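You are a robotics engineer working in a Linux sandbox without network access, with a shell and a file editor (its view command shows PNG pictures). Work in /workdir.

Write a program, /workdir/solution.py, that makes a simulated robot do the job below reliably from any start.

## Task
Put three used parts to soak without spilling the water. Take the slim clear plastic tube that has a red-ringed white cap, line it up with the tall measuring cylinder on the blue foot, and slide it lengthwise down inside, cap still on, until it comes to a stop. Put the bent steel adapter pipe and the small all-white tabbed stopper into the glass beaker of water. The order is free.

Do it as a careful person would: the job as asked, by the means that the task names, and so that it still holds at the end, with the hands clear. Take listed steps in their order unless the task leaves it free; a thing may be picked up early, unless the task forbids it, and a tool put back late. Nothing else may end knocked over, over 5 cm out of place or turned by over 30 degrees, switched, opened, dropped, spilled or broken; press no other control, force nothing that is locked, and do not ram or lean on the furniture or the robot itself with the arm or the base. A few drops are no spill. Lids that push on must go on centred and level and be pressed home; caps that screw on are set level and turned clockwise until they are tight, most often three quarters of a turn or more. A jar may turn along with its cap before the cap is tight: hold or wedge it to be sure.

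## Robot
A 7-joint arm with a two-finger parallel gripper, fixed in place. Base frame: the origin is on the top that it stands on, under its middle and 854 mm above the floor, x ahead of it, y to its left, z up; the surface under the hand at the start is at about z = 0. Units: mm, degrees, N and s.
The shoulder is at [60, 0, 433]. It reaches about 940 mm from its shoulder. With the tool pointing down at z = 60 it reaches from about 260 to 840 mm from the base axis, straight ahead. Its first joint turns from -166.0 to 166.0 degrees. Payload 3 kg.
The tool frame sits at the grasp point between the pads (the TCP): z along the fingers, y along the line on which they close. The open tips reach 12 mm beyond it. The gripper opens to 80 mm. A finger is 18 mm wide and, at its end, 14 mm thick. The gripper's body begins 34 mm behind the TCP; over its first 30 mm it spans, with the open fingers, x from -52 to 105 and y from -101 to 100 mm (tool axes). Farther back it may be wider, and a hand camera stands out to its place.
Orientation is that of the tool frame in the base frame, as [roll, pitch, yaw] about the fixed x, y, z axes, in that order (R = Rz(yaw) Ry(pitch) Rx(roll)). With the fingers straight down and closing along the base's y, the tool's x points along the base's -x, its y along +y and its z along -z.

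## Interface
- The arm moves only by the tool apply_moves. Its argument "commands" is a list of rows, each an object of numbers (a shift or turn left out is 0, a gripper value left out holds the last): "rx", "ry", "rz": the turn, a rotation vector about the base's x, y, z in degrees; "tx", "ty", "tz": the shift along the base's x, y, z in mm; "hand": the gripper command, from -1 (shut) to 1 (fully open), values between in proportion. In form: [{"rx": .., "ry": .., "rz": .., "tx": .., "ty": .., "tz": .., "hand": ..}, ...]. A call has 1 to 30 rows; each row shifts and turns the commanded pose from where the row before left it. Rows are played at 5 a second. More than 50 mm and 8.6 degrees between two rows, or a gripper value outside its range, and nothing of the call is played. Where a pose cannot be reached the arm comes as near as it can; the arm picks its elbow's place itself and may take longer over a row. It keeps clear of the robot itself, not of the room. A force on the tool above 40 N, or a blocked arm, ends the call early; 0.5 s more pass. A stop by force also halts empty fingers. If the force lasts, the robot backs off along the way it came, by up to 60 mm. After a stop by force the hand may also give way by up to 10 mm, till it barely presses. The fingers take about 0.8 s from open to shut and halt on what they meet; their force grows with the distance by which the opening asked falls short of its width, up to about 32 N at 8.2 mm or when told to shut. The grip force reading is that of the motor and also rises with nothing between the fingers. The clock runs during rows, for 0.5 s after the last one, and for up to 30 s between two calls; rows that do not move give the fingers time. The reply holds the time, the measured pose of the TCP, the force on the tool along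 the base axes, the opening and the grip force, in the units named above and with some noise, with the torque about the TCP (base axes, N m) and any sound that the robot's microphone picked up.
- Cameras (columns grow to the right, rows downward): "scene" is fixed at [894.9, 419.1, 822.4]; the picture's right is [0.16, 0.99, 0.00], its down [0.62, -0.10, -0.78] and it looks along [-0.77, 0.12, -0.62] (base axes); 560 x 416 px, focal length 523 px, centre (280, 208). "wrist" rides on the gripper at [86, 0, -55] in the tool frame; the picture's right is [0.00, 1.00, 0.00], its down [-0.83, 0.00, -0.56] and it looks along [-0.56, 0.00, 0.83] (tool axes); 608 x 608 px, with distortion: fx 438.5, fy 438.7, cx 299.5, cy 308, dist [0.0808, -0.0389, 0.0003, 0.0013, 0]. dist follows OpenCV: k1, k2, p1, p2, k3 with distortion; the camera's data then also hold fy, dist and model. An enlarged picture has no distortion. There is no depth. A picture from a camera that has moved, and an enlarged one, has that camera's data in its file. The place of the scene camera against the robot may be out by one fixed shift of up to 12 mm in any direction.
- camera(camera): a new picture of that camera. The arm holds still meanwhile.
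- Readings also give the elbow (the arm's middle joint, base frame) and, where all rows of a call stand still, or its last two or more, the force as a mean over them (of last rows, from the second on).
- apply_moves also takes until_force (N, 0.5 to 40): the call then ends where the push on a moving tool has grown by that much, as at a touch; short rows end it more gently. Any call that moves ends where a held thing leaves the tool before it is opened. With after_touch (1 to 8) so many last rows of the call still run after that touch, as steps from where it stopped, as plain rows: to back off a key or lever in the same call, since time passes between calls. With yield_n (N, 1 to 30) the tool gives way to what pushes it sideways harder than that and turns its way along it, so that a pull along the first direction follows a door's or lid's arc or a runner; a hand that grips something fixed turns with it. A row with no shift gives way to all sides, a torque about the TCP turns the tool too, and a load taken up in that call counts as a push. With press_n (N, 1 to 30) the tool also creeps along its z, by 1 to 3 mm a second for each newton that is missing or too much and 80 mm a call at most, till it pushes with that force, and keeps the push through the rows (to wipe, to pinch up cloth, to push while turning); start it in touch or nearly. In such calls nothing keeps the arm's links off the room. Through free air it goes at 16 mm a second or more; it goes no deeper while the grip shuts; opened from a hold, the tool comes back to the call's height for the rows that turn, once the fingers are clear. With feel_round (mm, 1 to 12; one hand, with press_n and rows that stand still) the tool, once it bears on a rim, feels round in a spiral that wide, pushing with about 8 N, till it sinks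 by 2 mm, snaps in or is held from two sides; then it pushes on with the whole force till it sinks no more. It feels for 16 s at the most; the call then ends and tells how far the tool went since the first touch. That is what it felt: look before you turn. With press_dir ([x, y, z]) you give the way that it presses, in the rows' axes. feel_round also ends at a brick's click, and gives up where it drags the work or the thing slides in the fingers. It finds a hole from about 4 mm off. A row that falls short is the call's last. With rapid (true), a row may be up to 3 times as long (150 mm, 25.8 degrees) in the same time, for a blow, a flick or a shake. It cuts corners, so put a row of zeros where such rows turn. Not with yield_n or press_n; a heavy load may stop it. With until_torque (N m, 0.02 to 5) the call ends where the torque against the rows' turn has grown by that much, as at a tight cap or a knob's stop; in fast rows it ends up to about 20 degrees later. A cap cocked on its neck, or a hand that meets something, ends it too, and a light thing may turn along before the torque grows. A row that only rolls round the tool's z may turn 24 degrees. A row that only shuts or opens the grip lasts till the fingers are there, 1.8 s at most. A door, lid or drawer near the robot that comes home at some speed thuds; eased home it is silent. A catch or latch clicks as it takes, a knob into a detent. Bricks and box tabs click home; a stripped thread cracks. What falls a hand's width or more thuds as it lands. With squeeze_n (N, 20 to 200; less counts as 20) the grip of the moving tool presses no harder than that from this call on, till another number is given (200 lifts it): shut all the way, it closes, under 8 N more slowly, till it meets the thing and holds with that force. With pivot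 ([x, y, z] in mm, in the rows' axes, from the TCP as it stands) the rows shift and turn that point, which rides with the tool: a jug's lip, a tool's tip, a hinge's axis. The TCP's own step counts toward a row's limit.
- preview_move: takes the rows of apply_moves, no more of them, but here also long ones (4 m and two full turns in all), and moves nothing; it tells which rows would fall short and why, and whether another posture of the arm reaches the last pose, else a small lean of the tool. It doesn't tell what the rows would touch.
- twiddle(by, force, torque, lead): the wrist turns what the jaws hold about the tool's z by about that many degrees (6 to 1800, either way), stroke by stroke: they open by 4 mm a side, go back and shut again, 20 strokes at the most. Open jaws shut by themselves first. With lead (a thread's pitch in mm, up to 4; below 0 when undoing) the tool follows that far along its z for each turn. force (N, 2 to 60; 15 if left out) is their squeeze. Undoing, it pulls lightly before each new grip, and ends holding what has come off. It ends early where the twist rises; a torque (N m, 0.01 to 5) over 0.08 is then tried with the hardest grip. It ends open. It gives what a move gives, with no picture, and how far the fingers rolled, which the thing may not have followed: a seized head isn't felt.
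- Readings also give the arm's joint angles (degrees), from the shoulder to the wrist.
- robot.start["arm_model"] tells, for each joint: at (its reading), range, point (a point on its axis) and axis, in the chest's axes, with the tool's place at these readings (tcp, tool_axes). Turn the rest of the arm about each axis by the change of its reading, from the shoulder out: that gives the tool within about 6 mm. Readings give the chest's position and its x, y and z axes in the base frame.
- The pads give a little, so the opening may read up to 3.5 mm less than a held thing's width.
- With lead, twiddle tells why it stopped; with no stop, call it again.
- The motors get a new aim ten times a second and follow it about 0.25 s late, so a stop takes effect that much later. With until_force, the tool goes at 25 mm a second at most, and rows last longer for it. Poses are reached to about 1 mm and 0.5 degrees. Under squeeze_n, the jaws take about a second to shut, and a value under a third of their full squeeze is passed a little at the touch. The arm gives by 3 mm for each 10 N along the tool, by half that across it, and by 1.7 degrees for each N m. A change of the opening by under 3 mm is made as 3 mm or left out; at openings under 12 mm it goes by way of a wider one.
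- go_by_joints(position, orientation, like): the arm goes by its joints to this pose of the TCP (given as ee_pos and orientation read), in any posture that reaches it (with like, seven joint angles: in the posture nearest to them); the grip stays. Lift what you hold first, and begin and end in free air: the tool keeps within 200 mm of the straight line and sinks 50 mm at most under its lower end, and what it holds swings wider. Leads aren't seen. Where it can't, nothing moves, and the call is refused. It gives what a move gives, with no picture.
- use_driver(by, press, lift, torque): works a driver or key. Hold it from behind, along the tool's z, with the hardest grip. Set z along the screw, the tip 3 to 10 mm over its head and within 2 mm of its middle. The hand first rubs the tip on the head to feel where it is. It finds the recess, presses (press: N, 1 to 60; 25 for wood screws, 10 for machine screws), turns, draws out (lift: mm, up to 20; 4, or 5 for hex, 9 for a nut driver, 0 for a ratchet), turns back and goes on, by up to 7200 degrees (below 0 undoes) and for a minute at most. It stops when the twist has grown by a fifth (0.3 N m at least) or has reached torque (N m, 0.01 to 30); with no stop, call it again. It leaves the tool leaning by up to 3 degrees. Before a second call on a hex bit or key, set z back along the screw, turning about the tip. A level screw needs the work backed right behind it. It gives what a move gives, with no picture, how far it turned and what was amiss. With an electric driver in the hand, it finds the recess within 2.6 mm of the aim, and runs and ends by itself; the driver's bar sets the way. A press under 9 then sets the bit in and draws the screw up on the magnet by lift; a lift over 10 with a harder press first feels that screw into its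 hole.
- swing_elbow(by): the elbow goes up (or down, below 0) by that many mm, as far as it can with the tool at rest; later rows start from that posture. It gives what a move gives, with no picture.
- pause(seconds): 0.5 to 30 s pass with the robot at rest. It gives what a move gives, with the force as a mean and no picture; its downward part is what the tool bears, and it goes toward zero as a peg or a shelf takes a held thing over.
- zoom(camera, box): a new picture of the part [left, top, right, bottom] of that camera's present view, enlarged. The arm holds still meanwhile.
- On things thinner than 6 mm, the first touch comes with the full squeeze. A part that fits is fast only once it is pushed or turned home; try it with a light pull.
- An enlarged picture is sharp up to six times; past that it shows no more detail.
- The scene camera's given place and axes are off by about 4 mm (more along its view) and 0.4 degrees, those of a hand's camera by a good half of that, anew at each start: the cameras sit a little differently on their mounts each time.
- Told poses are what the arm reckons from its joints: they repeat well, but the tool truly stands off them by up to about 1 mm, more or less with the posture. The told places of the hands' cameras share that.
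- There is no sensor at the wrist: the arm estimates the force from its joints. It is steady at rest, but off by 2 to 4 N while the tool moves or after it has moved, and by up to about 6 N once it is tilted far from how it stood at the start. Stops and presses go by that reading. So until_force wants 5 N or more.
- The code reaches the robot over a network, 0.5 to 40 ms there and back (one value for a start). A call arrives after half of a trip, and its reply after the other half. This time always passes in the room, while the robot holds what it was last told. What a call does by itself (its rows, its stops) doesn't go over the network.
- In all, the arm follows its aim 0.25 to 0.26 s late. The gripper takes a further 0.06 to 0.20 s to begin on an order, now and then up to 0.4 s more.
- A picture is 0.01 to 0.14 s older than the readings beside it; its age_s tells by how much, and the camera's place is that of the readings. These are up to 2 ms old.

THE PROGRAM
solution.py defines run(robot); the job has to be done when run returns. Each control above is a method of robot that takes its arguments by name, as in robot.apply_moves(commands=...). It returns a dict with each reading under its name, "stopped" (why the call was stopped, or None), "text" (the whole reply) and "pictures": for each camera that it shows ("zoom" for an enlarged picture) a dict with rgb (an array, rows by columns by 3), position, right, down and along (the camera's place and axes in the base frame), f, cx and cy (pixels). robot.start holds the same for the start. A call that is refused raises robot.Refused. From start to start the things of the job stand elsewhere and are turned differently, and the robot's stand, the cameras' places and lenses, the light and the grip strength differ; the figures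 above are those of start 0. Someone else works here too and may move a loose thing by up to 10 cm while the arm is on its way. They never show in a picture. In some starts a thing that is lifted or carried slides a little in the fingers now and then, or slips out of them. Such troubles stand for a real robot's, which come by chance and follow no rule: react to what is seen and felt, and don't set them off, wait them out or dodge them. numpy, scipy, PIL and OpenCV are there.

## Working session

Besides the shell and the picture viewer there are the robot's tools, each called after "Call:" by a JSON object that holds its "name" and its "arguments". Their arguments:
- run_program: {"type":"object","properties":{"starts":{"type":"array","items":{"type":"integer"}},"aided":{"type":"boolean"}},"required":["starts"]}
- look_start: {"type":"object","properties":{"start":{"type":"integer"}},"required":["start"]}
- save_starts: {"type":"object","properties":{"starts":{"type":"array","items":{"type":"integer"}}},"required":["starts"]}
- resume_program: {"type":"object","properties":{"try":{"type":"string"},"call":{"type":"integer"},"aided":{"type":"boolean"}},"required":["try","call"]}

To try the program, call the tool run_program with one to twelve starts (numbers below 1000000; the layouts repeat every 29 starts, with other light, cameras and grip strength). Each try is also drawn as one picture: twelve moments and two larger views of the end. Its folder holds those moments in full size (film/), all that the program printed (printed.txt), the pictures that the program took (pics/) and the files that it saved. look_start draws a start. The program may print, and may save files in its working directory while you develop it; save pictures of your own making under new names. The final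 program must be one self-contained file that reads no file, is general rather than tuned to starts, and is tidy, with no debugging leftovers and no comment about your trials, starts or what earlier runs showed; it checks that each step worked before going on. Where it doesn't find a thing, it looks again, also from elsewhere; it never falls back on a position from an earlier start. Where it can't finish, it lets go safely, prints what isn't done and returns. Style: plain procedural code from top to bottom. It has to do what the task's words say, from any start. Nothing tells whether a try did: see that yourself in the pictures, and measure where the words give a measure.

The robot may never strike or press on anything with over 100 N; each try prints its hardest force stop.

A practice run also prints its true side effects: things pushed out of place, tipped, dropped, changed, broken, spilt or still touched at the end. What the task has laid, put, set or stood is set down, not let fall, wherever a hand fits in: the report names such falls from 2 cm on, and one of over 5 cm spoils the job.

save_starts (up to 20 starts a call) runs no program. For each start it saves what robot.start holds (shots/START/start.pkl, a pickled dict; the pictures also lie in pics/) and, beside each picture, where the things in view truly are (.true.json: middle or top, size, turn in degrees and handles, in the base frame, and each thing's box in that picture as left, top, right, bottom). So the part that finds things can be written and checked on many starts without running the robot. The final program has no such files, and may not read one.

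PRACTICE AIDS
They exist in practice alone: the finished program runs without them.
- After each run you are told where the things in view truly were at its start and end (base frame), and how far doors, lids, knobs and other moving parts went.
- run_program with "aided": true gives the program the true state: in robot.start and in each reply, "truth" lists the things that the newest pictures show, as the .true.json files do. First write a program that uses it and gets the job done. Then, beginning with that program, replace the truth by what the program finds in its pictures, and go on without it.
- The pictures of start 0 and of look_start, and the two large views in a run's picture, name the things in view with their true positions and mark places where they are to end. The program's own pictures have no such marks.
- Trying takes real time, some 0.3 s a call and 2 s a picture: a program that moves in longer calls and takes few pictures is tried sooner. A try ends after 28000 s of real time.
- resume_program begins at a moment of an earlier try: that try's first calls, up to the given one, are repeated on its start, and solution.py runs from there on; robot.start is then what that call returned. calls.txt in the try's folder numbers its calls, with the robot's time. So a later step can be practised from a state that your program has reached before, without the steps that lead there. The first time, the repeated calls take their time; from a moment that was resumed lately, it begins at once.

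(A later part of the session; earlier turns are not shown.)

View /tmp/b.png

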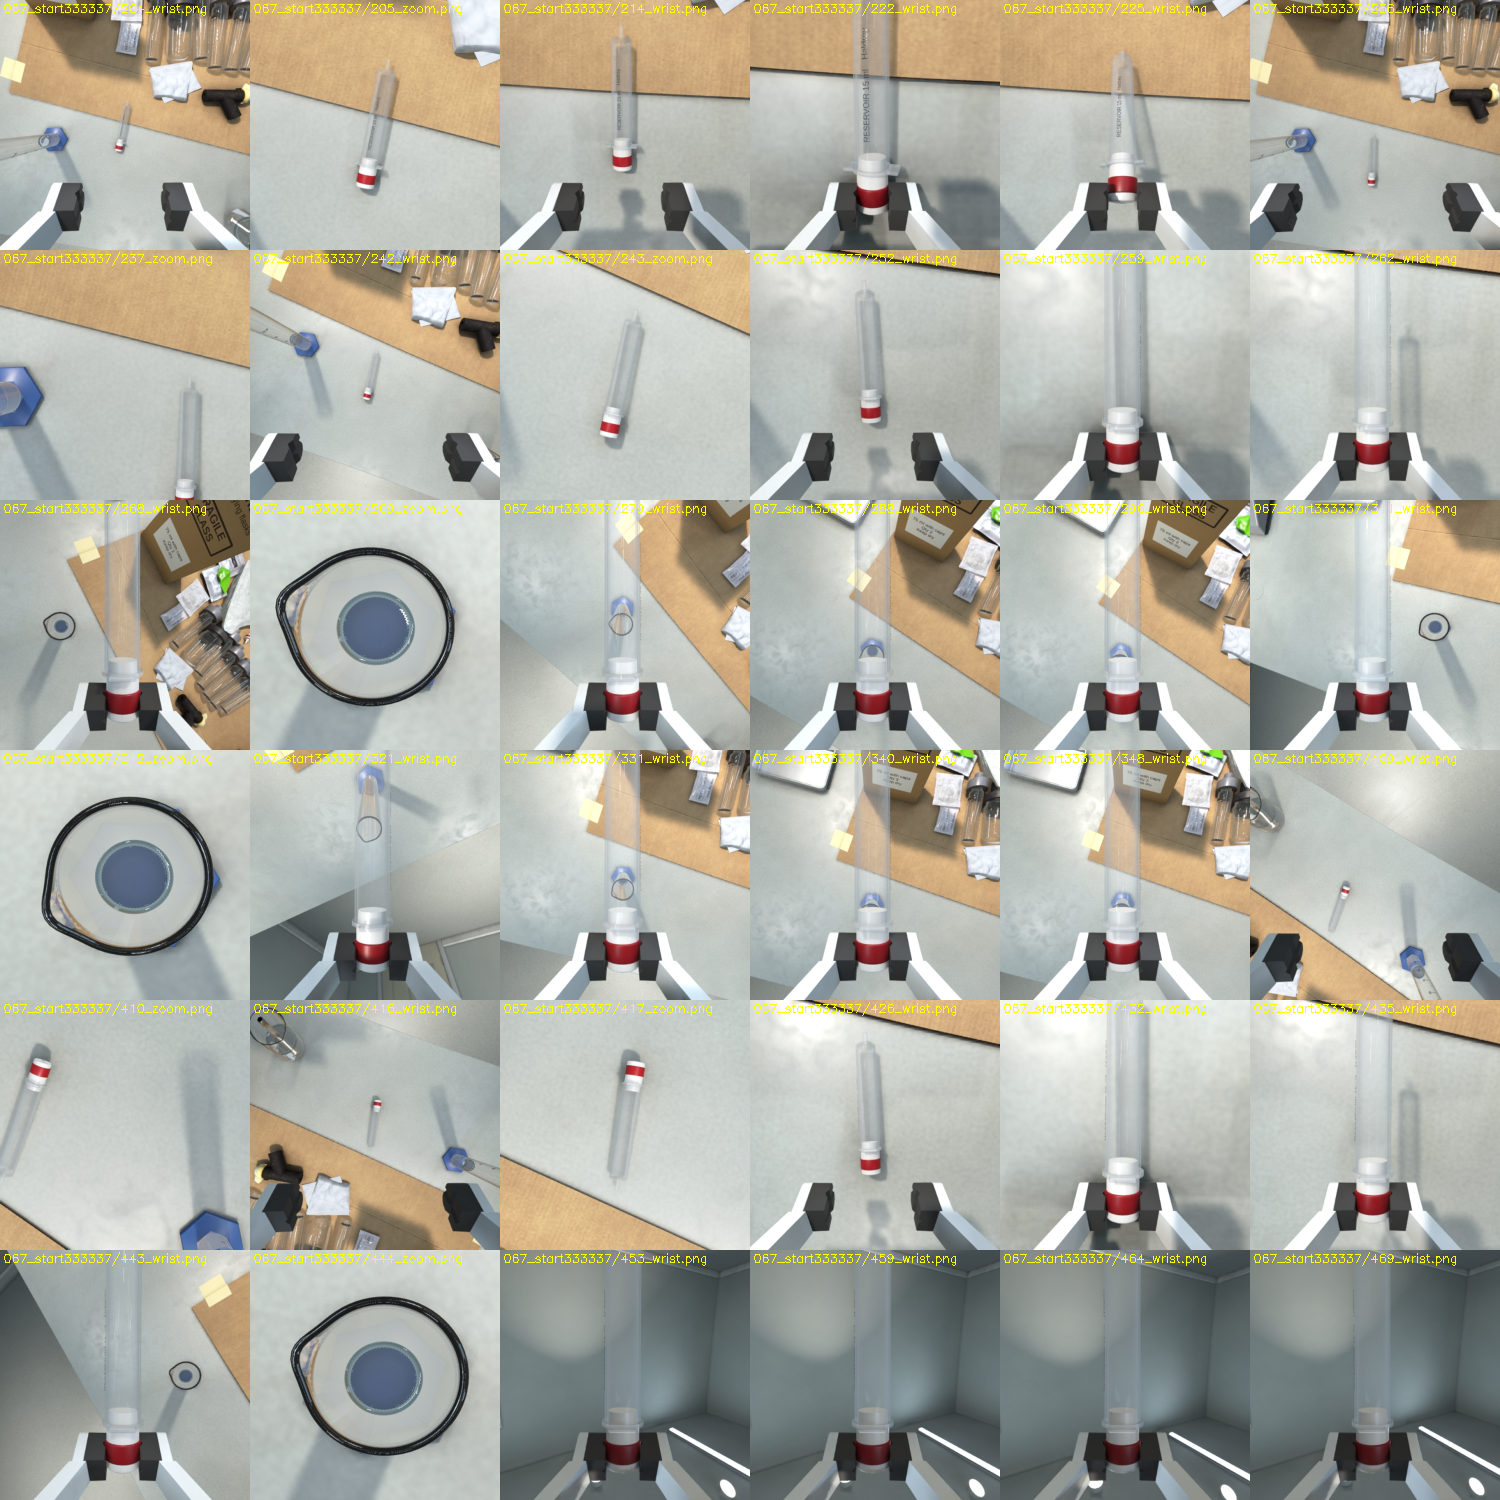

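```bash
cd /workdir && ls && ls runs | tail -15 && cmp solution.py old/solution_0750.py && wc -l src/* && cat src/d_held.py
```

```text
__pycache__
build.sh
dev
old
pics
runs
shots
solution.py
src
start0
tab.py
066_start263
066_start264
066_start265
067_start10007
067_start131071
067_start23456
067_start250001
067_start333337
067_start480019
067_start48211
067_start555001
067_start700123
067_start77003
067_start812345
067_start999983
  129 src/a_head.py
  290 src/b_arm.py
  114 src/c_cam.py
   56 src/d_cal.py
  187 src/d_find.py
  103 src/d_held.py
  131 src/d_match.py
  432 src/e_job.py
 1442 total
# ---------------------------------------------------------------- the part in hand

def fine_detail(picture):
    """A picture with a further layer that holds its edges and its print."""
    layers = cues(picture["rgb"].astype(np.float32), 0.5)
    ink = layers["line"] - cv2.GaussianBlur(layers["line"], (0, 0), 4)
    detail = np.dstack([layers["bold"].real, layers["bold"].imag, 2 * ink]) * (open_view(picture) > 0)[..., None]
    return dict(picture, detail=detail.astype(np.float32))


def barrel_detail(picture, held, margins=(0, 0)):
    """The detail on that side of the held tube's barrel which the camera sees, in cells of 0.25 mm."""
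    u, v = np.meshgrid(np.arange(24 - margins[0], 86 + margins[0], 0.25),
                       np.arange(-7 - margins[1], 7 + margins[1], 0.25))
    p, R = picture["tool"]
    points = p + (held["at"] + np.dstack([u, v, np.full(u.shape, BARREL - 1)]) @ held["axes"].T) @ R.T
    return cv2.remap(picture["detail"], project(picture, points).astype(np.float32), None, cv2.INTER_LINEAR)


def track_tube(held, picture):
    """Where the tube lies in the fingers, told by the looks that it had at the grasp, and how well that fits."""
    picture, margins = fine_detail(picture), np.array([16.0, 2.5])

    def trial(tilt, drop):
        R = turn((0, 1, 0), tilt)
        there = {"at": R @ (held["at"] + drop * held["axes"][:, 2]), "axes": R @ held["axes"]}
        likeness = cv2.matchTemplate(barrel_detail(picture, there, margins), held["looks"], cv2.TM_CCORR_NORMED)
        _, best, _, place = cv2.minMaxLoc(likeness)
        there["at"] += there["axes"][:, :2] @ (0.25 * np.array(place) - margins)
        return best - np.hypot(tilt / 2, drop) / 500, tilt, drop, there

    best = trial(0, 0)
    if best[0] < 0.7:
        for changes in (product(range(-96, 31, 3), range(-16, 17, 2)), product(range(-3, 4), repeat=2),
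                        product(np.linspace(-0.8, 0.8, 5), repeat=2)):
            best = max([trial(best[1] + tilt, best[2] + drop) for tilt, drop in changes], key=lambda tried: tried[0])
    return best[3], best[0]


def adapter_strokes(side):
    """The starts and the ends of short strokes along the edges that show on one side of the adapter."""
    length = np.arange(1 - LEG, LEG - 5, 1.5)[:, None]
    swept = np.clip(length / ARC + np.pi / 8, 0, np.pi / 4)
    way = np.hstack([-np.cos(swept), np.sin(swept), 0 * swept])
    normal = np.hstack([np.sin(swept), np.cos(swept), 0 * swept])
    middle = (ARC * np.tan(np.pi / 8), ARC, 0) - ARC * normal + (length - ARC * (swept - np.pi / 8)) * way
    half = np.radians(np.arange(0, 181, 10))[:, None]
    lines = [middle + PIPE * normal, middle - PIPE * normal]
    for centre, radius, across in (((LEG, 0, 0), PIPE, normal[0]), (LEG * BEND, FLANGE, normal[-1]),
                                   ((LEG - 3.5) * BEND, FLANGE, normal[-1])):
        lines.append(centre + radius * (np.cos(half) * across + side * np.sin(half) * UP))
    return np.vstack([line[:-1] for line in lines]), np.vstack([line[1:] for line in lines])


def track_adapter(held, picture):
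    """Where the adapter lies in the fingers, told by its outline, and how well that fits."""
    edges = cues(picture["rgb"].astype(np.float32), 0.5)["faint"] * (open_view(picture) > 0)
    edges = np.dstack([edges.real, edges.imag]).astype(np.float32)
    strokes = adapter_strokes(-np.sign(held["axes"][2, 2]))
    p, R = picture["tool"]

    def places(moves):                              # a move is a shift along its own axes and a turn about the TCP
        turns = Rotation.from_rotvec(moves[:, 3:], degrees=True)
        return turns.apply(held["at"] + moves[:, :3] @ held["axes"].T), turns.as_matrix() @ held["axes"]

    def fits(moves, blur):
        at, axes = places(moves)
        starts, ends = (project(picture, p + (at[:, None] + ends @ axes.transpose(0, 2, 1)) @ R.T) for ends in strokes)
        seen = cv2.remap(cv2.GaussianBlur(edges, (0, 0), blur), np.float32(starts + ends) / 2, None, cv2.INTER_LINEAR)
        agreement = -(seen @ (1, 1j) * np.exp(-2j * np.angle((ends - starts) @ (1, 1j)))).real
        return agreement.mean(1) - np.linalg.norm(moves / (300, 60, 200, 300, 500, 100), axis=1)

    moves = np.array(list(product(range(-16, 17, 2), [0], range(-12, 13, 2), [0], range(-45, 46, 3), [0.0])))
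    moves = moves[np.argsort(-fits(moves, 2.5))[:40]]
    chance = np.random.default_rng(0)
    for size in np.linspace(1, 0.3, 8):
        tries = moves[:, None] + size * chance.normal(size=(40, 60, 6)) * (1.2, 0.6, 1.2, 2, 2, 0.7)
        tries[:, 0] = moves
        scores = fits(tries.reshape(-1, 6), 1.0).reshape(40, 60)
        moves = tries[range(40), scores.argmax(1)]
    at, axes = places(moves[[scores.max(1).argmax()]])
    return {"at": at[0], "axes": axes[0]}, scores.max()


def measure_held(picture):
    """Bring the place of a long part in the fingers up to date; tell how far it has slid since last time."""
    held = state["held"]
    name = held["name"]
    if name not in SLIDES:
        return 0
    there, fit = (track_tube if name == "tube" else track_adapter)(held["grasped"], picture)
    if fit < FITS[name]:
        if name == "tube":                          # its print is lost from sight once it hangs along the fingers
            held["axes"] = frame((1, 0, 0), UP)
        raise Setback(f"the {name} has shifted too far in the fingers")
    slide = apart(name, there, held)
    if slide < SLIDES[name]:
        return 0
    print(f"the {name} has slid by {slide:.0f} mm in the fingers")
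    held.update(there)
    return slide
```

```bash
cd /workdir && cat src/e_job.py
```

```text
# ---------------------------------------------------------------- picking up

def grasp_on(point, way, lean, flip=1):
    """The pose with the fingertips astride a point, just off the bench and leaning towards way."""
    R = frame(way * np.sin(np.radians(lean)) - UP * np.cos(np.radians(lean)), flip * way)
    return at_height(point, BENCH + 1.5 + 12 * abs(R[2, 2]) + 9 * abs(R[2, 0])), R


def option_for(pose, cost, **notes):
    """Come down on a grasp from above; the way in slants where the reach is short."""
    p, R = pose
    inward = max(0.0, np.linalg.norm((p - SHOULDER)[:2]) - 800) / 3 * heading(bearing(p))
    return {"cost": cost, "poses": [(p + 70 * UP - inward, R), pose], "stretch": None, **notes}


def working_grasps(name, thing):
    """Grasps from which a part can go into its vessel: the long parts are taken by one end."""
    at, axes = thing["at"], thing["axes"]
    if name == "stopper":                           # held level, its thin rim can wedge in the pads' grooves
        return [option_for(grasp_on(at - heading(side) * 5 * np.sin(np.radians(lean)), heading(side), lean),
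                           2 * abs(abs(lean) - 32), release=25)
                for side, lean in product(bearing(at) + np.arange(0, 360, 15), (32, 39, 24, 14, -12))]
    if name == "tube":
        leans = (30, 15, 0)
        ends = [(at + (TABS - 4.5) * axes[:, 0], axes[:, 0], 0, 34, True)]
    else:
        leans = (40, 25, 12, 0)
        ends = [(at + (LEG - 11) * axes[:, 0], -axes[:, 0], 0, 19, False),
                (at + (LEG - 20) * axes @ BEND, -axes @ BEND, 15, 28, False)]
    options = []
    for (point, way, cost, release, by_front), lean in product(ends, leans):
        way = unit(way * (1, 1, 0))
        front = 12 * np.sin(np.radians(lean)) + 9 * np.cos(np.radians(lean)) if by_front else 0
        options.append(option_for(grasp_on(point - front * way, way, lean), cost + (30 - lean) / 2, release=release))
    return options


def shifting_grasps(name, thing):
    """Any grasps that will do to move a thing a little way over the bench."""
    at, axes = thing["at"], thing["axes"]
    if name == "cylinder":
        return [option_for((at - 24 * UP, grasp_on(at, heading(side), lean, flip)[1]), lean / 5)
                for side, lean, flip in product(bearing(at) + np.arange(0, 360, 30), (0, 30), (1, -1))]
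    if name == "stopper":                           # far out, the hand comes down short of it and then stretches
        way = heading(bearing(at))
        return working_grasps(name, thing) + [
            option_for(grasp_on(at - short * way, way, 38), 3 * short, stretch=(short - 3) * way)
            for short in (16, 20, 24)]
    if name == "tube":
        holds = [(axes[:, 0], along) for along in (35, 55, 75, 90)]
    else:
        holds = [(axes[:, 0], along) for along in (14, 25, 36)] + [(axes @ BEND, along) for along in (14, 26)]
    return [option_for(grasp_on(at + along * way, unit(way * (1, 1, 0)), lean, flip),
                       abs(lean) / 3 + np.linalg.norm(at + along * way - middle_of(name, thing)) / 5)
            for (way, along), lean, flip in product(holds, (-38, -25, -12, 0, 12, 25, 38), (1, -1))]


def touch_down(pose):
    """Lower the hand to a pose, or to just above what it meets before that; tell by how much it fell short."""
    p, R = pose
    back = tool_pose()[0] - p
    if np.linalg.norm(back) > 40:
        settle_at((p + 32 * unit(back), R))
    stopped = slide_to((p + 7 * unit(back), R), 4, until_force=7) or slide_to(pose, 1.2, until_force=7)
    check_load()
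    short = tool_pose()[0][2] - p[2]
    if stopped or short > 1.2:                      # unless it was stopped, the arm still bears down
        slide_to((tool_pose()[0] + (2.3 if stopped else 2.3 + short) * UP, R), 2)
    return short


def grab(name, plan):
    """Go to a planned grasp, make sure that the thing is still there, and shut the fingers on it."""
    set_opening(OPENING)
    travel(plan)
    if not confirm(name, take_picture()):
        raise Setback(f"the {name} is not seen where it was; looking again")
    if touch_down(plan["poses"][1]) > 7:
        raise Setback(f"the hand met something on its way down to the {name}")
    if plan["stretch"] is not None:
        slide_to((tool_pose()[0] + plan["stretch"], tool_pose()[1]), 1, until_force=10)
    set_opening(0, squeeze_n=20 if name == "stopper" else 200)
    least, most = WIDTHS[name]
    if not least < state["reading"]["width"] < most:
        set_opening(OPENING)
        raise Setback(f"the fingers missed the {name}")
    p, R = tool_pose()
    thing = state["things"].pop(name)
    held = {"name": name, "at": R.T @ (thing["at"] - p), "axes": R.T @ thing["axes"],
            "lay": thing["axes"], "taken": plan["poses"][:2], "trail": []}
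    if name in SLIDES:                              # the pads turn a long part in line and centre it
        nearest = np.argsort((balls_of(name, held)[:, :3] ** 2).sum(1))[:2]
        line = np.subtract(*balls_of(name, held)[nearest, :3])
        held["axes"] = Rotation.align_vectors([line * (1, 0, 1)], [line])[0].as_matrix() @ held["axes"]
        held["at"][1] -= balls_of(name, held)[nearest[0], 1]
    state["held"] = held


def let_go(opening, lift):
    """Open the fingers this far, and lift the hand clear."""
    p, R = tool_pose()
    state["held"]["lay"] = R @ state["held"]["axes"]
    note_release()
    set_opening(opening)
    move_to((p + lift * UP, R), 9)


def laying_options():
    """Ways to lay down a long part that may have turned in the fingers. The hand turns to bring it level:
    pressing it flat on the bench would pry the cap off the tube."""
    held = state["held"]
    p, taken = held["taken"][1]
    balls = balls_of(held["name"], held)
    options = []
    for angle, spare in product(range(-40, 71, 5), (4, 12, 20, 30, 40)):
        R = taken @ turn((0, 1, 0), angle)
        heights = balls[:, :3] @ R[2]
        z = max(p[2], (balls[:, 3] - heights).max()) + spare
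        options.append({"cost": 4 * (z + heights.mean()), "poses": [(at_height(p, z + 70), R), (at_height(p, z), R)]})
    return options


def put_back():
    """Go back the way the hand came, and lay its load down where it was taken from."""
    held = state["held"]
    while held["trail"]:
        move_to(held["trail"].pop())
    plan = held["name"] in SLIDES and first_in_reach(rank(laying_options(), OPENING, None, (LOW,)))
    plan = plan or {"route": held["taken"][:1], "poses": held["taken"]}
    travel(plan)
    touch_down(plan["poses"][1])
    let_go(OPENING, 60)


def displaced(name, thing, offset, angle):
    """A thing turned about its middle and shifted."""
    middle = middle_of(name, thing)
    return {"at": middle + offset + turn(UP, angle) @ (thing["at"] - middle), "axes": turn(UP, angle) @ thing["axes"]}


def spots_near(name, distances, angles):
    """Bare spots to which a thing can be carried straight, as (cost, the thing there), best first."""
    thing, others = state["things"][name], obstacles(name)
    room_here = gap_between(balls_of(name, thing), others)
    spots = []
    for side, far, angle in product(range(0, 360, 15 if name == "cylinder" else 30), distances, angles):
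        way = [displaced(name, thing, share * far * heading(side), share * angle) for share in np.linspace(0.1, 1, 7)]
        room = [gap_between(balls_of(name, there), others) for there in way]
        litter, overhang = litter_round(name, way[-1]), off_bench(way[-1]["at"])
        if min(room) > min(12, room_here - 1) and room[-1] > 25 and litter < 0.35 and overhang < 30:
            spots.append((far / 10 + abs(angle) / 8 + 60 * litter + overhang / 2, way[-1]))
    return sorted(spots, key=lambda spot: spot[0])


def plan_carry(name, spots):
    """A plan to take a thing, lift it a little and set it down at one of these spots; or None."""
    thing = state["things"][name]
    options = []
    for pick, (cost, there) in product(islice(rank(shifting_grasps(name, thing), OPENING, name), 10), spots):
        above, (p, R) = pick["poses"]
        spin = there["axes"] @ thing["axes"].T
        end = (there["at"] + spin @ (p - thing["at"]), spin @ R)
        lifted = p + 0.3 * (above[0] - p)
        options.append({"cost": cost + pick["cost"], "stretch": pick["stretch"],
                        "poses": [above, (p, R), (lifted, R), (at_height(end[0], lifted[2]), end[1]), end]})
    return first_in_reach(rank(options, OPENING, name))


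def carry(name, plan):
    grab(name, plan)
    move_to(plan["poses"][2], 6)
    move_to(plan["poses"][3], 10)
    touch_down(plan["poses"][4])
    let_go(OPENING, 60)


def plan_grasp(name):
    """A plan to take a part so that it can go into its vessel; or None."""
    return first_in_reach(rank(working_grasps(name, state["things"][name]), OPENING, name))


def stand_cylinder_aside(name, spots):
    """Move the cylinder to where it best leaves the way free for taking a part, or for carrying that
    to one of these spots. With the tube in it, the cylinder could not be stood back."""
    locate("cylinder")
    home, choices = state["things"]["cylinder"], []
    spots_aside = [(cost, there) for cost, there in spots_near("cylinder", (100, 130, 160, 190, 220), (0,))
                   if len(state["litter"].query_ball_point(there["at"][:2], 42)) < 50]      # on an edge it would lean
    for cost, there in spots_aside[:36]:
        state["things"]["cylinder"] = there
        helps = (name != "tube" and plan_grasp(name)) or plan_carry(name, spots)
        state["things"]["cylinder"] = home
        if helps:
            to_beaker = np.linalg.norm((there["at"] - state["things"]["beaker"]["at"])[:2])
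            choices.append((cost + helps["cost"] + max(0, 170 - to_beaker), there))
    plan = plan_carry("cylinder", choices)
    if not plan:
        raise Setback(f"there is no room to take the {name}")
    print(f"standing the cylinder aside to get at the {name}")
    state["home"] = home
    carry("cylinder", plan)


def stand_cylinder_back():
    """If the cylinder has been stood aside, carry it home until it is seen there."""
    for _ in range(3 if state["home"] else 0):
        locate("cylinder")
        if np.linalg.norm(state["things"]["cylinder"]["at"] - state["home"]["at"]) < 15:
            break
        plan = plan_carry("cylinder", [(0, state["home"])])
        if not plan:
            raise Setback("there is no way to stand the cylinder back")
        carry("cylinder", plan)
    state["home"] = None


def make_room(name):
    """Move a part to a spot nearby at which it can be taken properly, or the cylinder out of the way."""
    near = spots_near(name, (40, 70, 100, 130), (0,) if name == "stopper" else (0, -40, 40, -90, 90))
    options = [dict(grasp, cost=cost + grasp["cost"] / 2, spot=i) for i, (cost, there) in enumerate(near)
               for grasp in working_grasps(name, there)[::9 if name == "stopper" else 1]]
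    usable = {}
    for plan in islice(rank(options, OPENING, name), 120):
        usable.setdefault(plan["spot"], (plan["cost"], near[plan["spot"]][1]))
    spots = list(usable.values())
    plan = plan_carry(name, spots)
    if not plan and not state["home"] and "tube" not in state["done"]:
        stand_cylinder_aside(name, spots)
        if name != "tube" and plan_grasp(name):
            return
        plan = plan_carry(name, spots)
    if not plan:
        raise Setback(f"there is no room to take the {name}")
    print(f"moving the {name} to where it can be taken properly")
    carry(name, plan)
    stand_cylinder_back()


def pick_up(name):
    """Take a part so that it can go into its vessel, and lift it a little."""
    for _ in range(4):
        check_vessels(locate(name)[0])
        plan = plan_grasp(name)
        if plan:
            grab(name, plan)
            held = state["held"]
            held.update(release=plan["release"], grasped=dict(held))
            if name == "tube":
                held["grasped"]["looks"] = barrel_detail(fine_detail(take_picture()), held)
            move_to(plan["poses"][0], 12)
            measure_held(take_picture())
            return
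        make_room(name)
    raise Setback(f"there is no room to take the {name}")


# ---------------------------------------------------------------- putting in

def hanging_poses(down, centre):
    """Tool rotations that point the held part's line (in tool axes) straight down, with the offset of its point."""
    upright = frame(down, np.array([0.0, 0.0, 1.0]))
    for side in range(0, 360, 15):
        R = frame(-UP, heading(side)) @ upright.T
        yield R, R @ centre


def cylinder_options():
    """Ways to hold the tube upright: first with its tip over the cylinder, then with its tabs on the rim."""
    held = state["held"]
    rim = state["things"]["cylinder"]["at"] + UP
    return [{"cost": 0, "poses": [(rim + height * UP - offset, R) for height in (TIP + 20, TABS)]}
            for R, offset in hanging_poses(held["axes"][:, 0], held["at"])]


def beaker_options():
    """Ways to lower the held part into the middle of the beaker, each as deep as the hand allows."""
    held = state["held"]
    rim = state["things"]["beaker"]["at"]
    balls = balls_of(held["name"], held)
    if held["name"] == "stopper":
        rotations = [frame(lean * heading(bearing(rim)) - UP, heading(side))
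                     for side, lean in product(range(0, 360, 20), (0, 0.3))]
        offsets = [np.zeros(3)] * len(rotations)
    else:
        top, bottom = sorted((balls[0, :3], balls[-1, :3]), key=np.linalg.norm)
        rotations, offsets = zip(*[pose for lean, share in product((0, 8, 16), (0.3, 0.45)) for pose in hanging_poses(
            turn((0, 1, 0), -lean) @ (bottom - top), 0.75 * (top + share * (bottom - top)) + 0.25 * held["at"])])
    glass = balls_of("beaker", state["things"]["beaker"])
    options = []
    for R, offset in zip(rotations, offsets):
        hang = (balls[:, 3] - balls[:, :3] @ R[2]).max()
        levels = np.arange(rim[2] + hang + 20, BENCH + 5 + hang, -2.0)
        positions = np.array([at_height(rim - offset, z) for z in levels])
        fits = hand_gap(positions, np.array([R] * len(levels)), held["release"], glass) > 3
        depth = np.cumprod(fits).sum() - 1
        if depth > 0 and levels[depth] - hang < rim[2] - 5:
            options.append({"cost": levels[depth] - hang, "poses": [(positions[0], R), (positions[depth], R)]})
    return options


def approach(vessel, list_options, heights):
    """Bring the held part over a vessel's mouth and give the plan's poses. There is a new plan if the
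    part slides on the way, and a new look if the beaker is not seen under it."""
    in_place = False
    for _ in range(4):
        if not in_place:
            picture, _ = locate(vessel)
            measure_held(picture)
            check_vessels(picture)
        plan = first_in_reach(rank(list_options(), state["held"]["release"], vessel, heights))
        if not plan:
            raise Setback(f"there is no way to the {vessel}'s mouth")
        travel(plan)
        settle_at(plan["poses"][0])
        picture = take_picture()
        in_place = vessel == "cylinder" or confirm(vessel, picture)
        if not measure_held(picture) and in_place:
            return plan["poses"]
    raise Setback(f"the {state['held']['name']} cannot be lined up with the {vessel}")


def hang_tube():
    """Slide the held tube down into the cylinder until its tabs bear on the rim. If it catches on the way in,
    it is tried where the mouth is likeliest to be: further off if its tip caught than if its shoulder did."""
    aside, ahead = (offsets.ravel() for offsets in grid(14, 1.0))
    distances = np.hypot(aside[:, None] - aside, ahead[:, None] - ahead)
    enters = 1 / (1 + np.exp(2 * (distances - PLAY)))
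    for _ in range(2):
        (above, upright), (home, _) = approach("cylinder", cylinder_options, (TRAVEL + 15,))
        chance = (1 + (aside / 3) ** 2 + (ahead / 5) ** 2) ** -3
        for _ in range(9):
            best = (enters @ chance).argmax()
            shift = upright @ state["held"]["axes"] @ (0, aside[best], ahead[best]) / 2
            R = Rotation.from_rotvec(np.cross(shift, UP) / TIP).as_matrix() @ upright     # a tilt does the other half
            settle_at((above + shift, R))
            stopped = any(slide_to((home + shift + height * UP, R), step, until_force=7)
                          for height, step in ((80, 2.5), (7, 4), (-8, 0.8)))
            check_load()
            short = tool_pose()[0][2] - home[2]
            if stopped and short < 16:
                slide_to((tool_pose()[0] + UP, R), 1)
                let_go(state["held"]["release"], 50)
                return
            print("the tube did not go home; drawing it out again")
            move_to((at_height(tool_pose()[0], above[2]), R), 10)
            if not stopped or measure_held(take_picture()):
                break
            fitting = (distances[best] > 10) == (short > TIP - TABS - 8)
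            chance *= (1 - enters[best]) * np.where(fitting, 1, 0.03)
    raise Setback("the tube does not go into the cylinder")


def dips_into_beaker():
    """Is the lowest bit of the held part within the beaker?"""
    measure_held(take_picture())
    p, R = tool_pose()
    balls = balls_of(state["held"]["name"], state["held"])
    lowest = min(p + balls[:, :3] @ R.T - state["things"]["beaker"]["at"], key=lambda ball: ball[2])
    return lowest[2] < 8 and np.linalg.norm(lowest[:2]) < RIMS["beaker"] - 2


def lower_into_beaker():
    """Lower the held part as far into the beaker as the hand can go, and let go of it there."""
    for _ in range(2):
        above, inside = approach("beaker", beaker_options, (LOW, 260, TRAVEL))
        slide_to(inside, 4, until_force=7)
        check_load()
        if tool_pose()[0][2] < inside[0][2] + 15 and dips_into_beaker():
            let_go(state["held"]["release"], above[0][2] - inside[0][2])
            return
        print(f"the {state['held']['name']} caught on the beaker; lifting it again")
        move_to(above, 10)
    raise Setback(f"the {state['held']['name']} does not go into the beaker")


# ---------------------------------------------------------------- the job

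def clear_hand():
    """Have the hand empty, open and above everything."""
    if state["held"] and state["reading"]["width"] < 4:
        note_release()
    if state["held"]:
        put_back()
    rise()
    set_opening(80)


def soak(name):
    """Put one part into its vessel, beginning anew after a setback. True once it is seen in there."""
    for attempt in range(ATTEMPTS + 1):
        try:
            clear_hand()
            stand_cylinder_back()
            way = state["things"][name]["at"] - state["things"][VESSELS[name]]["at"]
            if attempt and np.linalg.norm(way[:2]) < 42:
                if arrived(name):
                    return True
                print(f"the {name} is not in the {VESSELS[name]}")
            if attempt == ATTEMPTS:
                break
            pick_up(name)
            if name == "tube":
                hang_tube()
            else:
                lower_into_beaker()
        except Lost as loss:
            print(loss)
            break
        except Setback as setback:
            print(setback)
    return False


def run(robot):
    state["robot"], state["reading"] = robot, robot.start
    learn_arm(robot.start)
    learn_camera(robot.start)
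    try:
        leave_mast()
        survey()
        for name in 2 * list(VESSELS):
            if name not in state["done"] and soak(name):
                print(f"the {name} is in the {VESSELS[name]}")
                state["done"].add(name)
                del state["things"][name]
        clear_hand()
        stand_cylinder_back()
    except Setback as setback:
        print(setback)
    for name in VESSELS:
        if name not in state["done"]:
            print(f"not done: the {name} is not in the {VESSELS[name]}")
```

```bash
cd /workdir && cat src/a_head.py src/b_arm.py
```

```text
"""Hang the capped tube in the measuring cylinder; put the stopper and the adapter into the beaker.

Lengths are in mm and angles in degrees, in the base frame. A pose is (position, rotation matrix).
A thing is a dict: "at" is its reference point and "axes" is its rotation matrix.
"""
from itertools import combinations, islice, product

import cv2
import numpy as np
from scipy import fft
from scipy.optimize import least_squares
from scipy.spatial import ConvexHull, cKDTree
from scipy.spatial.transform import Rotation

UP = np.array([0.0, 0.0, 1.0])
SHOULDER = np.array([60.0, 0.0, 0.0])
MAST = np.array([-160.0, 170.0, 0.0])       # the pole that stands on the robot's plate
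BENCH = -4.0
TRAVEL = 400.0                      # height of the TCP at which the hand clears the glassware
LOW = 170.0                         # height of the TCP at which a small part is carried where there is room
MARGIN = 5.0                        # the least room that a plan leaves round the hand and the arm
ATTEMPTS = 5                        # at a part, before the next one has its turn
OPENING = 44.0                      # of the fingers on their way to a grasp

WORKSPACE = (np.array([340.0, 350.0, 0.0]), 580)        # the middle and the radius of all that is searched
# Ways to look over the bench: the bearings of the stops, the camera's height and how far out it aims.
SWEEPS = [((5, 28, 51, 74, 97), 650, 600), ((15, 35, 55, 75, 95, 115), 560, 520)]

NAMES = ("cylinder", "beaker", "stopper", "adapter", "tube")
VESSELS = {"stopper": "beaker", "adapter": "beaker", "tube": "cylinder"}
# The reference points: the middle of a vessel's rim, of the stopper's disc, of the tube's red ring
# (x runs to the tip) and of the adapter's bend (x runs to the plain end, BEND to the flange).
LEVELS = {"cylinder": 245.0, "beaker": 90.0, "stopper": 8.0, "tube": 9.0, "adapter": 3.0, "foot": 0.0}
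RIMS = {"cylinder": 14.2, "beaker": 33.3}       # radii of the dark rings that their rims show
WIDTHS = {"cylinder": (24, 34), "stopper": (7, 24), "tube": (13, 21), "adapter": (8, 15)}
SPANS = {"cylinder": 22, "beaker": 42, "stopper": 35, "tube": 105, "adapter": 70, "foot": 50}      # of their patterns
TURNS = {"tube": list(product(range(0, 360, 4), [1])), "adapter": list(product(range(0, 360, 8), [1, -1]))}
ROUGH = {"cylinder": 0.3, "beaker": 0.15, "stopper": 0.25, "tube": 0.15, "adapter": 0.2}     # scores from afar
SURE = {"cylinder": 0.35, "beaker": 0.4, "stopper": 0.15, "tube": 0.4, "adapter": 0.2}       # and from close by
SHOWS = {"stopper": 0.05, "adapter": 0.04, "tube": 0.003}       # the least share of its vessel's mouth
SLIDES = {"tube": 4.0, "adapter": 12.0}         # the least slide in the fingers that can be told
FITS = {"tube": 0.25, "adapter": 0.17}          # the least score of a part that is seen in the fingers
BARREL, TABS, TIP = 9.0, 14.0, 117.0            # the tube's radius; how far its tabs and tip lie
PLAY = 3.0                                      # how far off the cylinder's axis the tube still goes in
PIPE, FLANGE, ARC, LEG = 6.4, 10.5, 40.0, 48.0  # the adapter's radii and the length of its legs
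BEND = np.array([-np.sqrt(0.5), np.sqrt(0.5), 0.0])
# Each thing as balls (x, y, z, radius) round its reference point.
SHAPES = {
    "cylinder": np.array([(14.2 * np.cos(a), 14.2 * np.sin(a), -z, 1.5)
                          for z in range(0, 240, 15) for a in np.radians(range(0, 360, 45))]
                         + [(26 * np.cos(a), 26 * np.sin(a), -247, 9) for a in np.radians(range(0, 360, 30))]
                         + [(0, 0, -255, 17)]),
    "beaker": np.array([(34.3 * np.cos(a), 34.3 * np.sin(a), -z, 1.5)
                        for z in range(0, 90, 20) for a in np.radians(range(0, 360, 20 if z else 10))]),
    "stopper": np.array([(0, 0, 0, 12.0)]),
    "tube": np.array([(x, 0, 0, BARREL) for x in range(0, 100, 8)] + [(TIP - 3, 0, 0, 3)]),
    "adapter": np.array([(s, 0, 0, PIPE) for s in range(42, -1, -6)]
                        + [(*(s * BEND), PIPE) for s in range(6, 40, 6)] + [(*(44 * BEND), FLANGE)]),
}
# The hand without its fingers, as boxes (low corner, high corner) in the tool frame.
HAND = [((-22, -103, -112), (22, 103, -34)), ((-45, -45, -170), (45, 45, -100)),
        ((-30, -104, -160), (30, 104, -100)), ((-54, -17, -85), (0, 17, -45)),
        ((74, -15, -86), (112, 15, -48)), ((0, -8, -105), (80, 8, -68))]

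state = {"things": {}, "posts": np.zeros((0, 4)), "mount": np.zeros(6), "held": None, "doubted": {},
         "done": set(), "home": None}


class Setback(Exception):
    """A step did not work out and has to be begun anew."""


class Lost(Setback):
    """A thing was searched for everywhere and not found."""


# ---------------------------------------------------------------- geometry

def unit(v):
    return np.asarray(v, float) / np.linalg.norm(v)


def heading(angle):
    return np.array([np.cos(np.radians(angle)), np.sin(np.radians(angle)), 0.0])


def bearing(point):
    """The direction in which a point lies from the shoulder."""
    return np.degrees(np.arctan2(point[1], point[0] - SHOULDER[0]))


def turn(axis, angle):
    return Rotation.from_rotvec(unit(axis) * angle, degrees=True).as_matrix()


def frame(z, x):
    """The rotation matrix with this z axis and with its x axis as near to x as can be."""
    z = unit(z)
    x = unit(x - z * (x @ z))
    return np.column_stack([x, np.cross(z, x), z])


def turn_between(R0, R1):
    return Rotation.from_matrix(R1 @ R0.T).as_rotvec(degrees=True)


def at_height(point, z):
    return np.array([point[0], point[1], z])


def balls_of(name, thing):
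    """A thing as rows of x, y, z and radius."""
    shape = SHAPES[name]
    return np.column_stack([thing["at"] + shape[:, :3] @ thing["axes"].T, shape[:, 3]])


def middle_of(name, thing):
    return thing["at"] if name in RIMS else balls_of(name, thing)[:, :3].mean(0)


def apart(name, one, other):
    """How far any bit of a thing moves between two of its places."""
    return np.linalg.norm(balls_of(name, one) - balls_of(name, other), axis=1).max()


def gap_between(balls, others):
    return (np.linalg.norm(balls[:, None, :3] - others[:, :3], axis=2) - balls[:, 3:] - others[:, 3]).min()


# ---------------------------------------------------------------- the arm and what is in its way

def learn_arm(start):
    model = start["arm_model"]
    chest = np.array(start["chest axes"])
    state["arm"] = {"at": np.array(model["at"]), "range": np.array(model["range"]).T,
                    "point": np.array(model["point"]) @ chest + start["chest position"],
                    "axis": np.array([unit(a @ chest) for a in np.array(model["axis"])]),
                    "tool": tool_pose()}


def forward(joints):
    """For rows of joint angles: the tool's positions and rotations, the joints' points and axes."""
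    arm = state["arm"]
    R = np.tile(np.eye(3), (len(joints), 1, 1))
    shift = np.zeros((len(joints), 3))
    points, axes = [], []
    for j in range(7):
        points.append(R @ arm["point"][j] + shift)
        axes.append(R @ arm["axis"][j])
        change = (joints[:, j, None] - arm["at"][j]) * arm["axis"][j]
        R = R @ Rotation.from_rotvec(change, degrees=True).as_matrix()
        shift = points[-1] - R @ arm["point"][j]
    return R @ arm["tool"][0] + shift, R @ arm["tool"][1], np.stack(points, 1), np.stack(axes, 1)


def solve_joints(joints, positions, rotations):
    """Follow to nearby poses with the least joint motion, as the arm does; also give the miss."""
    low, high = state["arm"]["range"]
    for _ in range(12):
        p, R, points, axes = forward(joints)
        twist = Rotation.from_matrix(rotations @ R.transpose(0, 2, 1)).as_rotvec()
        error = np.column_stack([(positions - p) / 300, twist])
        miss = 300 * np.linalg.norm(error, axis=1)
        if miss.max() < 0.3:
            break
        jacobian = np.concatenate([np.cross(axes, p[:, None] - points) / 300, axes], 2)
        for _ in range(2):
            normal = jacobian.transpose(0, 2, 1) @ jacobian + 1e-4 * np.eye(6)
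            step = np.degrees(jacobian @ np.linalg.solve(normal, error[..., None]))[..., 0]
            jacobian[((joints <= low) & (step < 0)) | ((joints >= high) & (step > 0))] = 0
        step /= np.maximum(1, np.abs(step).max(1, keepdims=True) / 10)
        joints = np.clip(joints + step, low, high)
    return joints, miss


def obstacles(*left_out):
    """All that stands about, as balls."""
    balls = [state["posts"],
             [(x, 200, 85, 20) for x in range(-180, 140, 25)],          # edges of the robot's plate
             [(135, y, 85, 20) for y in range(-115, 210, 25)],
             [(*MAST[:2], z, 26) for z in range(100, 1000, 30)]]
    for name, thing in state["things"].items():
        if name not in left_out:
            balls.append(balls_of(name, thing))
    return np.vstack(balls)


def hand_gap(positions, rotations, opening, balls):
    """The least room, for each pose, between the hand with its load and the balls or the bench."""
    half = opening / 2
    fingers = [((-x, -half - y, z0), (x, half + y, z1)) for x, y, z0, z1 in
               ((9, 15, -6, 12), (10, 19.5, -12, -6), (11, 23, -18, -12), (11, 26.5, -34, -18))]
    near = cKDTree(positions).query(balls[:, :3])[0] < 280
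    gap = np.full(len(positions), 60.0)
    local = (balls[near, :3] - positions[:, None]) @ rotations
    for low, high in HAND + fingers:
        outside = np.maximum(np.maximum(low - local, local - high), 0)
        gap = np.minimum(gap, (np.linalg.norm(outside, axis=2) - balls[near, 3]).min(1, initial=60))
    for low, high in HAND:
        lowest = positions[:, 2] + np.minimum(rotations[:, 2] * low, rotations[:, 2] * high).sum(1)
        gap = np.minimum(gap, 4 * (lowest - BENCH - 8))
    held = state["held"]
    if held:
        load = [(ball[:3], ball[3]) for ball in balls_of(held["name"], held)]
        if held["name"] == "tube":                  # it may swing down at any time
            load += [(held["at"] - depth * rotations[:, None, 2], 5) for depth in (40, 80, TIP)]
        for centre, radius in load:
            room = np.linalg.norm(local - centre, axis=2) - radius - balls[near, 3]
            gap = np.minimum(gap, room.min(1, initial=60))
    return gap


def arm_gap(joints, opening, balls):
    """The least room that the hand, the wrist and the forearm have in any of these postures."""
    p, R, points, axes = forward(joints)
    elbow, wrist, side = points[:, 3], points[:, 5], axes[:, 5]
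    links = [(p - 185 * R[:, :, 2], 50), (p - 215 * R[:, :, 2], 52), (wrist - 15 * side, 56)]
    links += [(wrist + share * (elbow - wrist) + offset * side, radius) for share, offset, radius in
              ((0, 75, 56), (0.15, 75, 50), (0.3, 65, 48), (0.45, 35, 62), (0.65, 0, 62), (1, 0, 75))]
    gap = hand_gap(p, R, opening, balls).min()
    for centre, radius in links:
        room = np.linalg.norm(centre[:, None] - balls[:, :3], axis=2) - balls[:, 3] - radius
        gap = min(gap, room.min(), centre[:, 2].min() - radius - 40)
    return gap


def within_reach(p, R):
    """A pose drawn in towards the shoulder so far that the arm is not at full stretch."""
    wrist = p - 210 * R[:, 2] - at_height(SHOULDER, 433)
    reach = 695 + 88 * np.linalg.norm(np.cross(unit(wrist), R[:, 2]))
    return p - max(0, np.linalg.norm(wrist) - reach) * heading(bearing(p)), R


def routes_to(pose, height):
    """Up, across and down to a pose: directly, and by way of the wrist's middle position."""
    p0, R0 = tool_pose()
    p1, R1 = pose
    first, last = (within_reach(at_height(p, max(p[2], height)), R) for p, R in ((p0, R0), (p1, R1)))
    middle = (first[0] + last[0]) / 2
    halfway = Rotation.from_rotvec(turn_between(R0, R1) / 2, degrees=True).as_matrix() @ R0
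    outward = heading(bearing(middle))
    return [[first, within_reach(middle, R), last, pose] for R in (halfway, frame(0.3 * outward - UP, -outward))]


def follow(routes):
    """The joint angles along each route after its first lift, and whether the arm can keep to it."""
    joints = np.tile(state["reading"]["joint angles"], (len(routes), 1))
    joints[:, 3] = np.maximum(joints[:, 3], 32)     # from full stretch, the elbow bends the usual way
    alive = np.ones(len(routes), bool)
    p0, R0 = (np.array([part] * len(routes)) for part in tool_pose())
    track = []
    for number, leg in enumerate(zip(*routes)):
        p1, R1 = (np.array(part) for part in zip(*leg))
        twist = Rotation.from_matrix(R1 @ R0.transpose(0, 2, 1)).as_rotvec(degrees=True)
        length = max(np.linalg.norm(p1 - p0, axis=1).max() / 35, np.linalg.norm(twist, axis=1).max() / 10)
        for share in np.linspace(0, 1, int(length) + 2)[1:]:
            if alive.any():
                R = Rotation.from_rotvec(share * twist, degrees=True).as_matrix() @ R0
                joints[alive], miss = solve_joints(joints[alive], (p0 + share * (p1 - p0))[alive], R[alive])
                alive[alive] = miss < 1.0
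            if number or share == 1:
                track.append(joints.copy())
        p0, R0 = p1, R1
    return np.stack(track, 1), alive


def tightness(gap):
    return max(0, 30 - gap) + 3 * max(0, 12 - gap)


def rank(options, opening, target=None, heights=(TRAVEL,)):
    """Yield, best first, those options whose "poses" the arm can go through in turn, each with a "route"
    that leads to them. The hand may come close to the target; all else is given some room."""
    if not options:
        return
    balls = obstacles(target)
    vessel = balls_of(target, state["things"][target]) if state["held"] and target else None
    room = np.min([hand_gap(*map(np.array, zip(*poses)), opening, balls)
                   for poses in zip(*(option["poses"] for option in options))], axis=0)
    order = np.argsort([option["cost"] + tightness(gap) for option, gap in zip(options, room)])
    order = [i for i in order if room[i] > MARGIN][:480]
    low, high = state["arm"]["range"]
    for begin in range(0, len(order), 40):
        plans = [dict(options[i], number=i, route=route, cost=options[i]["cost"] + (height - heights[0]) / 15)
                 for i in order[begin:begin + 40] for height in heights
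                 for route in routes_to(options[i]["poses"][0], height)]
        tracks, alive = follow([plan["route"] + plan["poses"][1:] for plan in plans])
        for plan, track in zip(plans, tracks):
            spare = np.minimum(track - low, high - track)[len(track) // 4:].min()
            plan["cost"] += (np.abs(np.diff(track, axis=0)).sum() / 60 + 1.5 * max(0, 15 - spare)
                             + max(0, np.abs(track[:, 2]).max() - 45) / 2)
        clear = {}
        for i in sorted(np.flatnonzero(alive), key=lambda i: plans[i]["cost"]):
            plan, track, number = plans[i], tracks[i], plans[i]["number"]
            if number in clear and clear[number]["cost"] < plan["cost"] + tightness(room[number]):
                continue
            gap = arm_gap(track, opening, balls)
            if gap < MARGIN and gap < arm_gap(track[:1], opening, balls) - 0.5:
                continue
            if vessel is None or arm_gap(track, opening, vessel) > 0:
                plan.update(cost=plan["cost"] + tightness(gap), gap=gap)
                clear[number] = min(plan, clear.get(number, plan), key=lambda plan: plan["cost"])
        yield from sorted(clear.values(), key=lambda plan: plan["cost"])


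# ---------------------------------------------------------------- moving

def call(control, **arguments):
    try:
        reply = getattr(state["robot"], control)(**arguments)
    except state["robot"].Refused as refusal:
        raise Setback(f"{control} was refused: {refusal}")
    if "ee_pos" in reply:
        state["reading"] = reply
    return reply


def tool_pose():
    reading = state["reading"]
    return (np.array(reading["ee_pos"], float),
            Rotation.from_euler("xyz", reading["orientation"], degrees=True).as_matrix())


def row_between(pose0, pose1, parts=1):
    change = np.concatenate([pose1[0] - pose0[0], turn_between(pose0[1], pose1[1])]) / parts
    return dict(zip(("tx", "ty", "tz", "rx", "ry", "rz"), change.tolist()))


def slide_to(pose, step, **options):
    """Go straight to a pose by so many mm a row. True if something stopped the move."""
    now = tool_pose()
    length = max(np.linalg.norm(pose[0] - now[0]), 5.5 * np.linalg.norm(turn_between(now[1], pose[1])))
    count = int(length / step) + 1
    for done in range(0, count, 30):
        rows = [row_between(now, pose, count)] * min(30, count - done)
        if call("apply_moves", commands=rows, **options)["stopped"]:
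            return True
    return False


def note_release():
    """The hand is empty now: note where the thing left it, and give its name."""
    p, R = tool_pose()
    held, state["held"] = state["held"], None
    name = held["name"]
    state["things"][name] = {"at": at_height(p + R @ held["at"], LEVELS[name]), "axes": held["lay"]}
    return name


def check_load():
    if state["held"] and state["reading"]["width"] < 4:
        raise Setback(f"the {note_release()} slipped out of the fingers")


def move_to(pose, step=40):
    """A move through free air, which must end at its pose with the load still in hand."""
    stopped = slide_to(pose, min(step, 28) if state["held"] else step)
    if stopped and state["held"]:
        call("pause", seconds=1)
    check_load()
    if stopped or np.linalg.norm(tool_pose()[0] - pose[0]) > 6:
        raise Setback(f"a move fell short ({state['reading']['stopped']})")


def settle_at(pose):
    move_to(pose, 10)
    if np.linalg.norm(tool_pose()[0] - pose[0]) > 0.7:
        move_to(pose, 1)


def first_in_reach(plans):
    """The best plan that the arm's own preview agrees with, or None."""
    for plan in islice(plans, 12):
        poses = [tool_pose()] + plan["route"] + plan["poses"][1:]
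        rows = [row_between(a, b) for a, b in zip(poses, poses[1:])]
        if "fall short" not in call("preview_move", commands=rows)["text"]:
            return plan
    return None


def travel(plan):
    for pose in plan["route"]:
        now = tool_pose()
        if np.linalg.norm(pose[0] - now[0]) > 2 or np.linalg.norm(turn_between(now[1], pose[1])) > 1:
            move_to(pose)
            if state["held"]:
                state["held"]["trail"].append(pose)


def set_opening(width, **options):
    call("apply_moves", commands=[{"hand": width / 40 - 1}] * 2, **options)


def raise_elbow():
    if abs(state["reading"]["joint angles"][2]) > 30:
        call("swing_elbow", by=150)


def leave_mast():
    """If the forearm lies behind the robot's mast: back away, fold up over the base and come round to the front."""
    _, _, points, axes = forward(np.array([state["reading"]["joint angles"]]))
    elbow, wrist = points[0, 3], points[0, 5] + 75 * axes[0, 5]
    if wrist[0] < 0 < wrist[1] and np.cross(wrist - elbow, MAST - elbow)[2] < 0:
        p, R = tool_pose()
        for angle in np.linspace(0, 165 - bearing(p), 4)[1:]:
            move_to((SHOULDER + turn(UP, angle) @ (p - SHOULDER), turn(UP, angle) @ R), 15)
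        for side, far, z in ((170, 100, 800), (130, 100, 800), (90, 100, 800), (50, 100, 800), (50, 400, 560)):
            move_to((at_height(SHOULDER + far * heading(side), z), frame(-UP, -heading(side))), 30)
        raise_elbow()


def rise(height=TRAVEL):
    """Lift the hand and bring the elbow back to the top."""
    p, R = tool_pose()
    if p[2] < height - 5:
        slide_to(within_reach(at_height(p, height), R), 30)
    raise_elbow()
```

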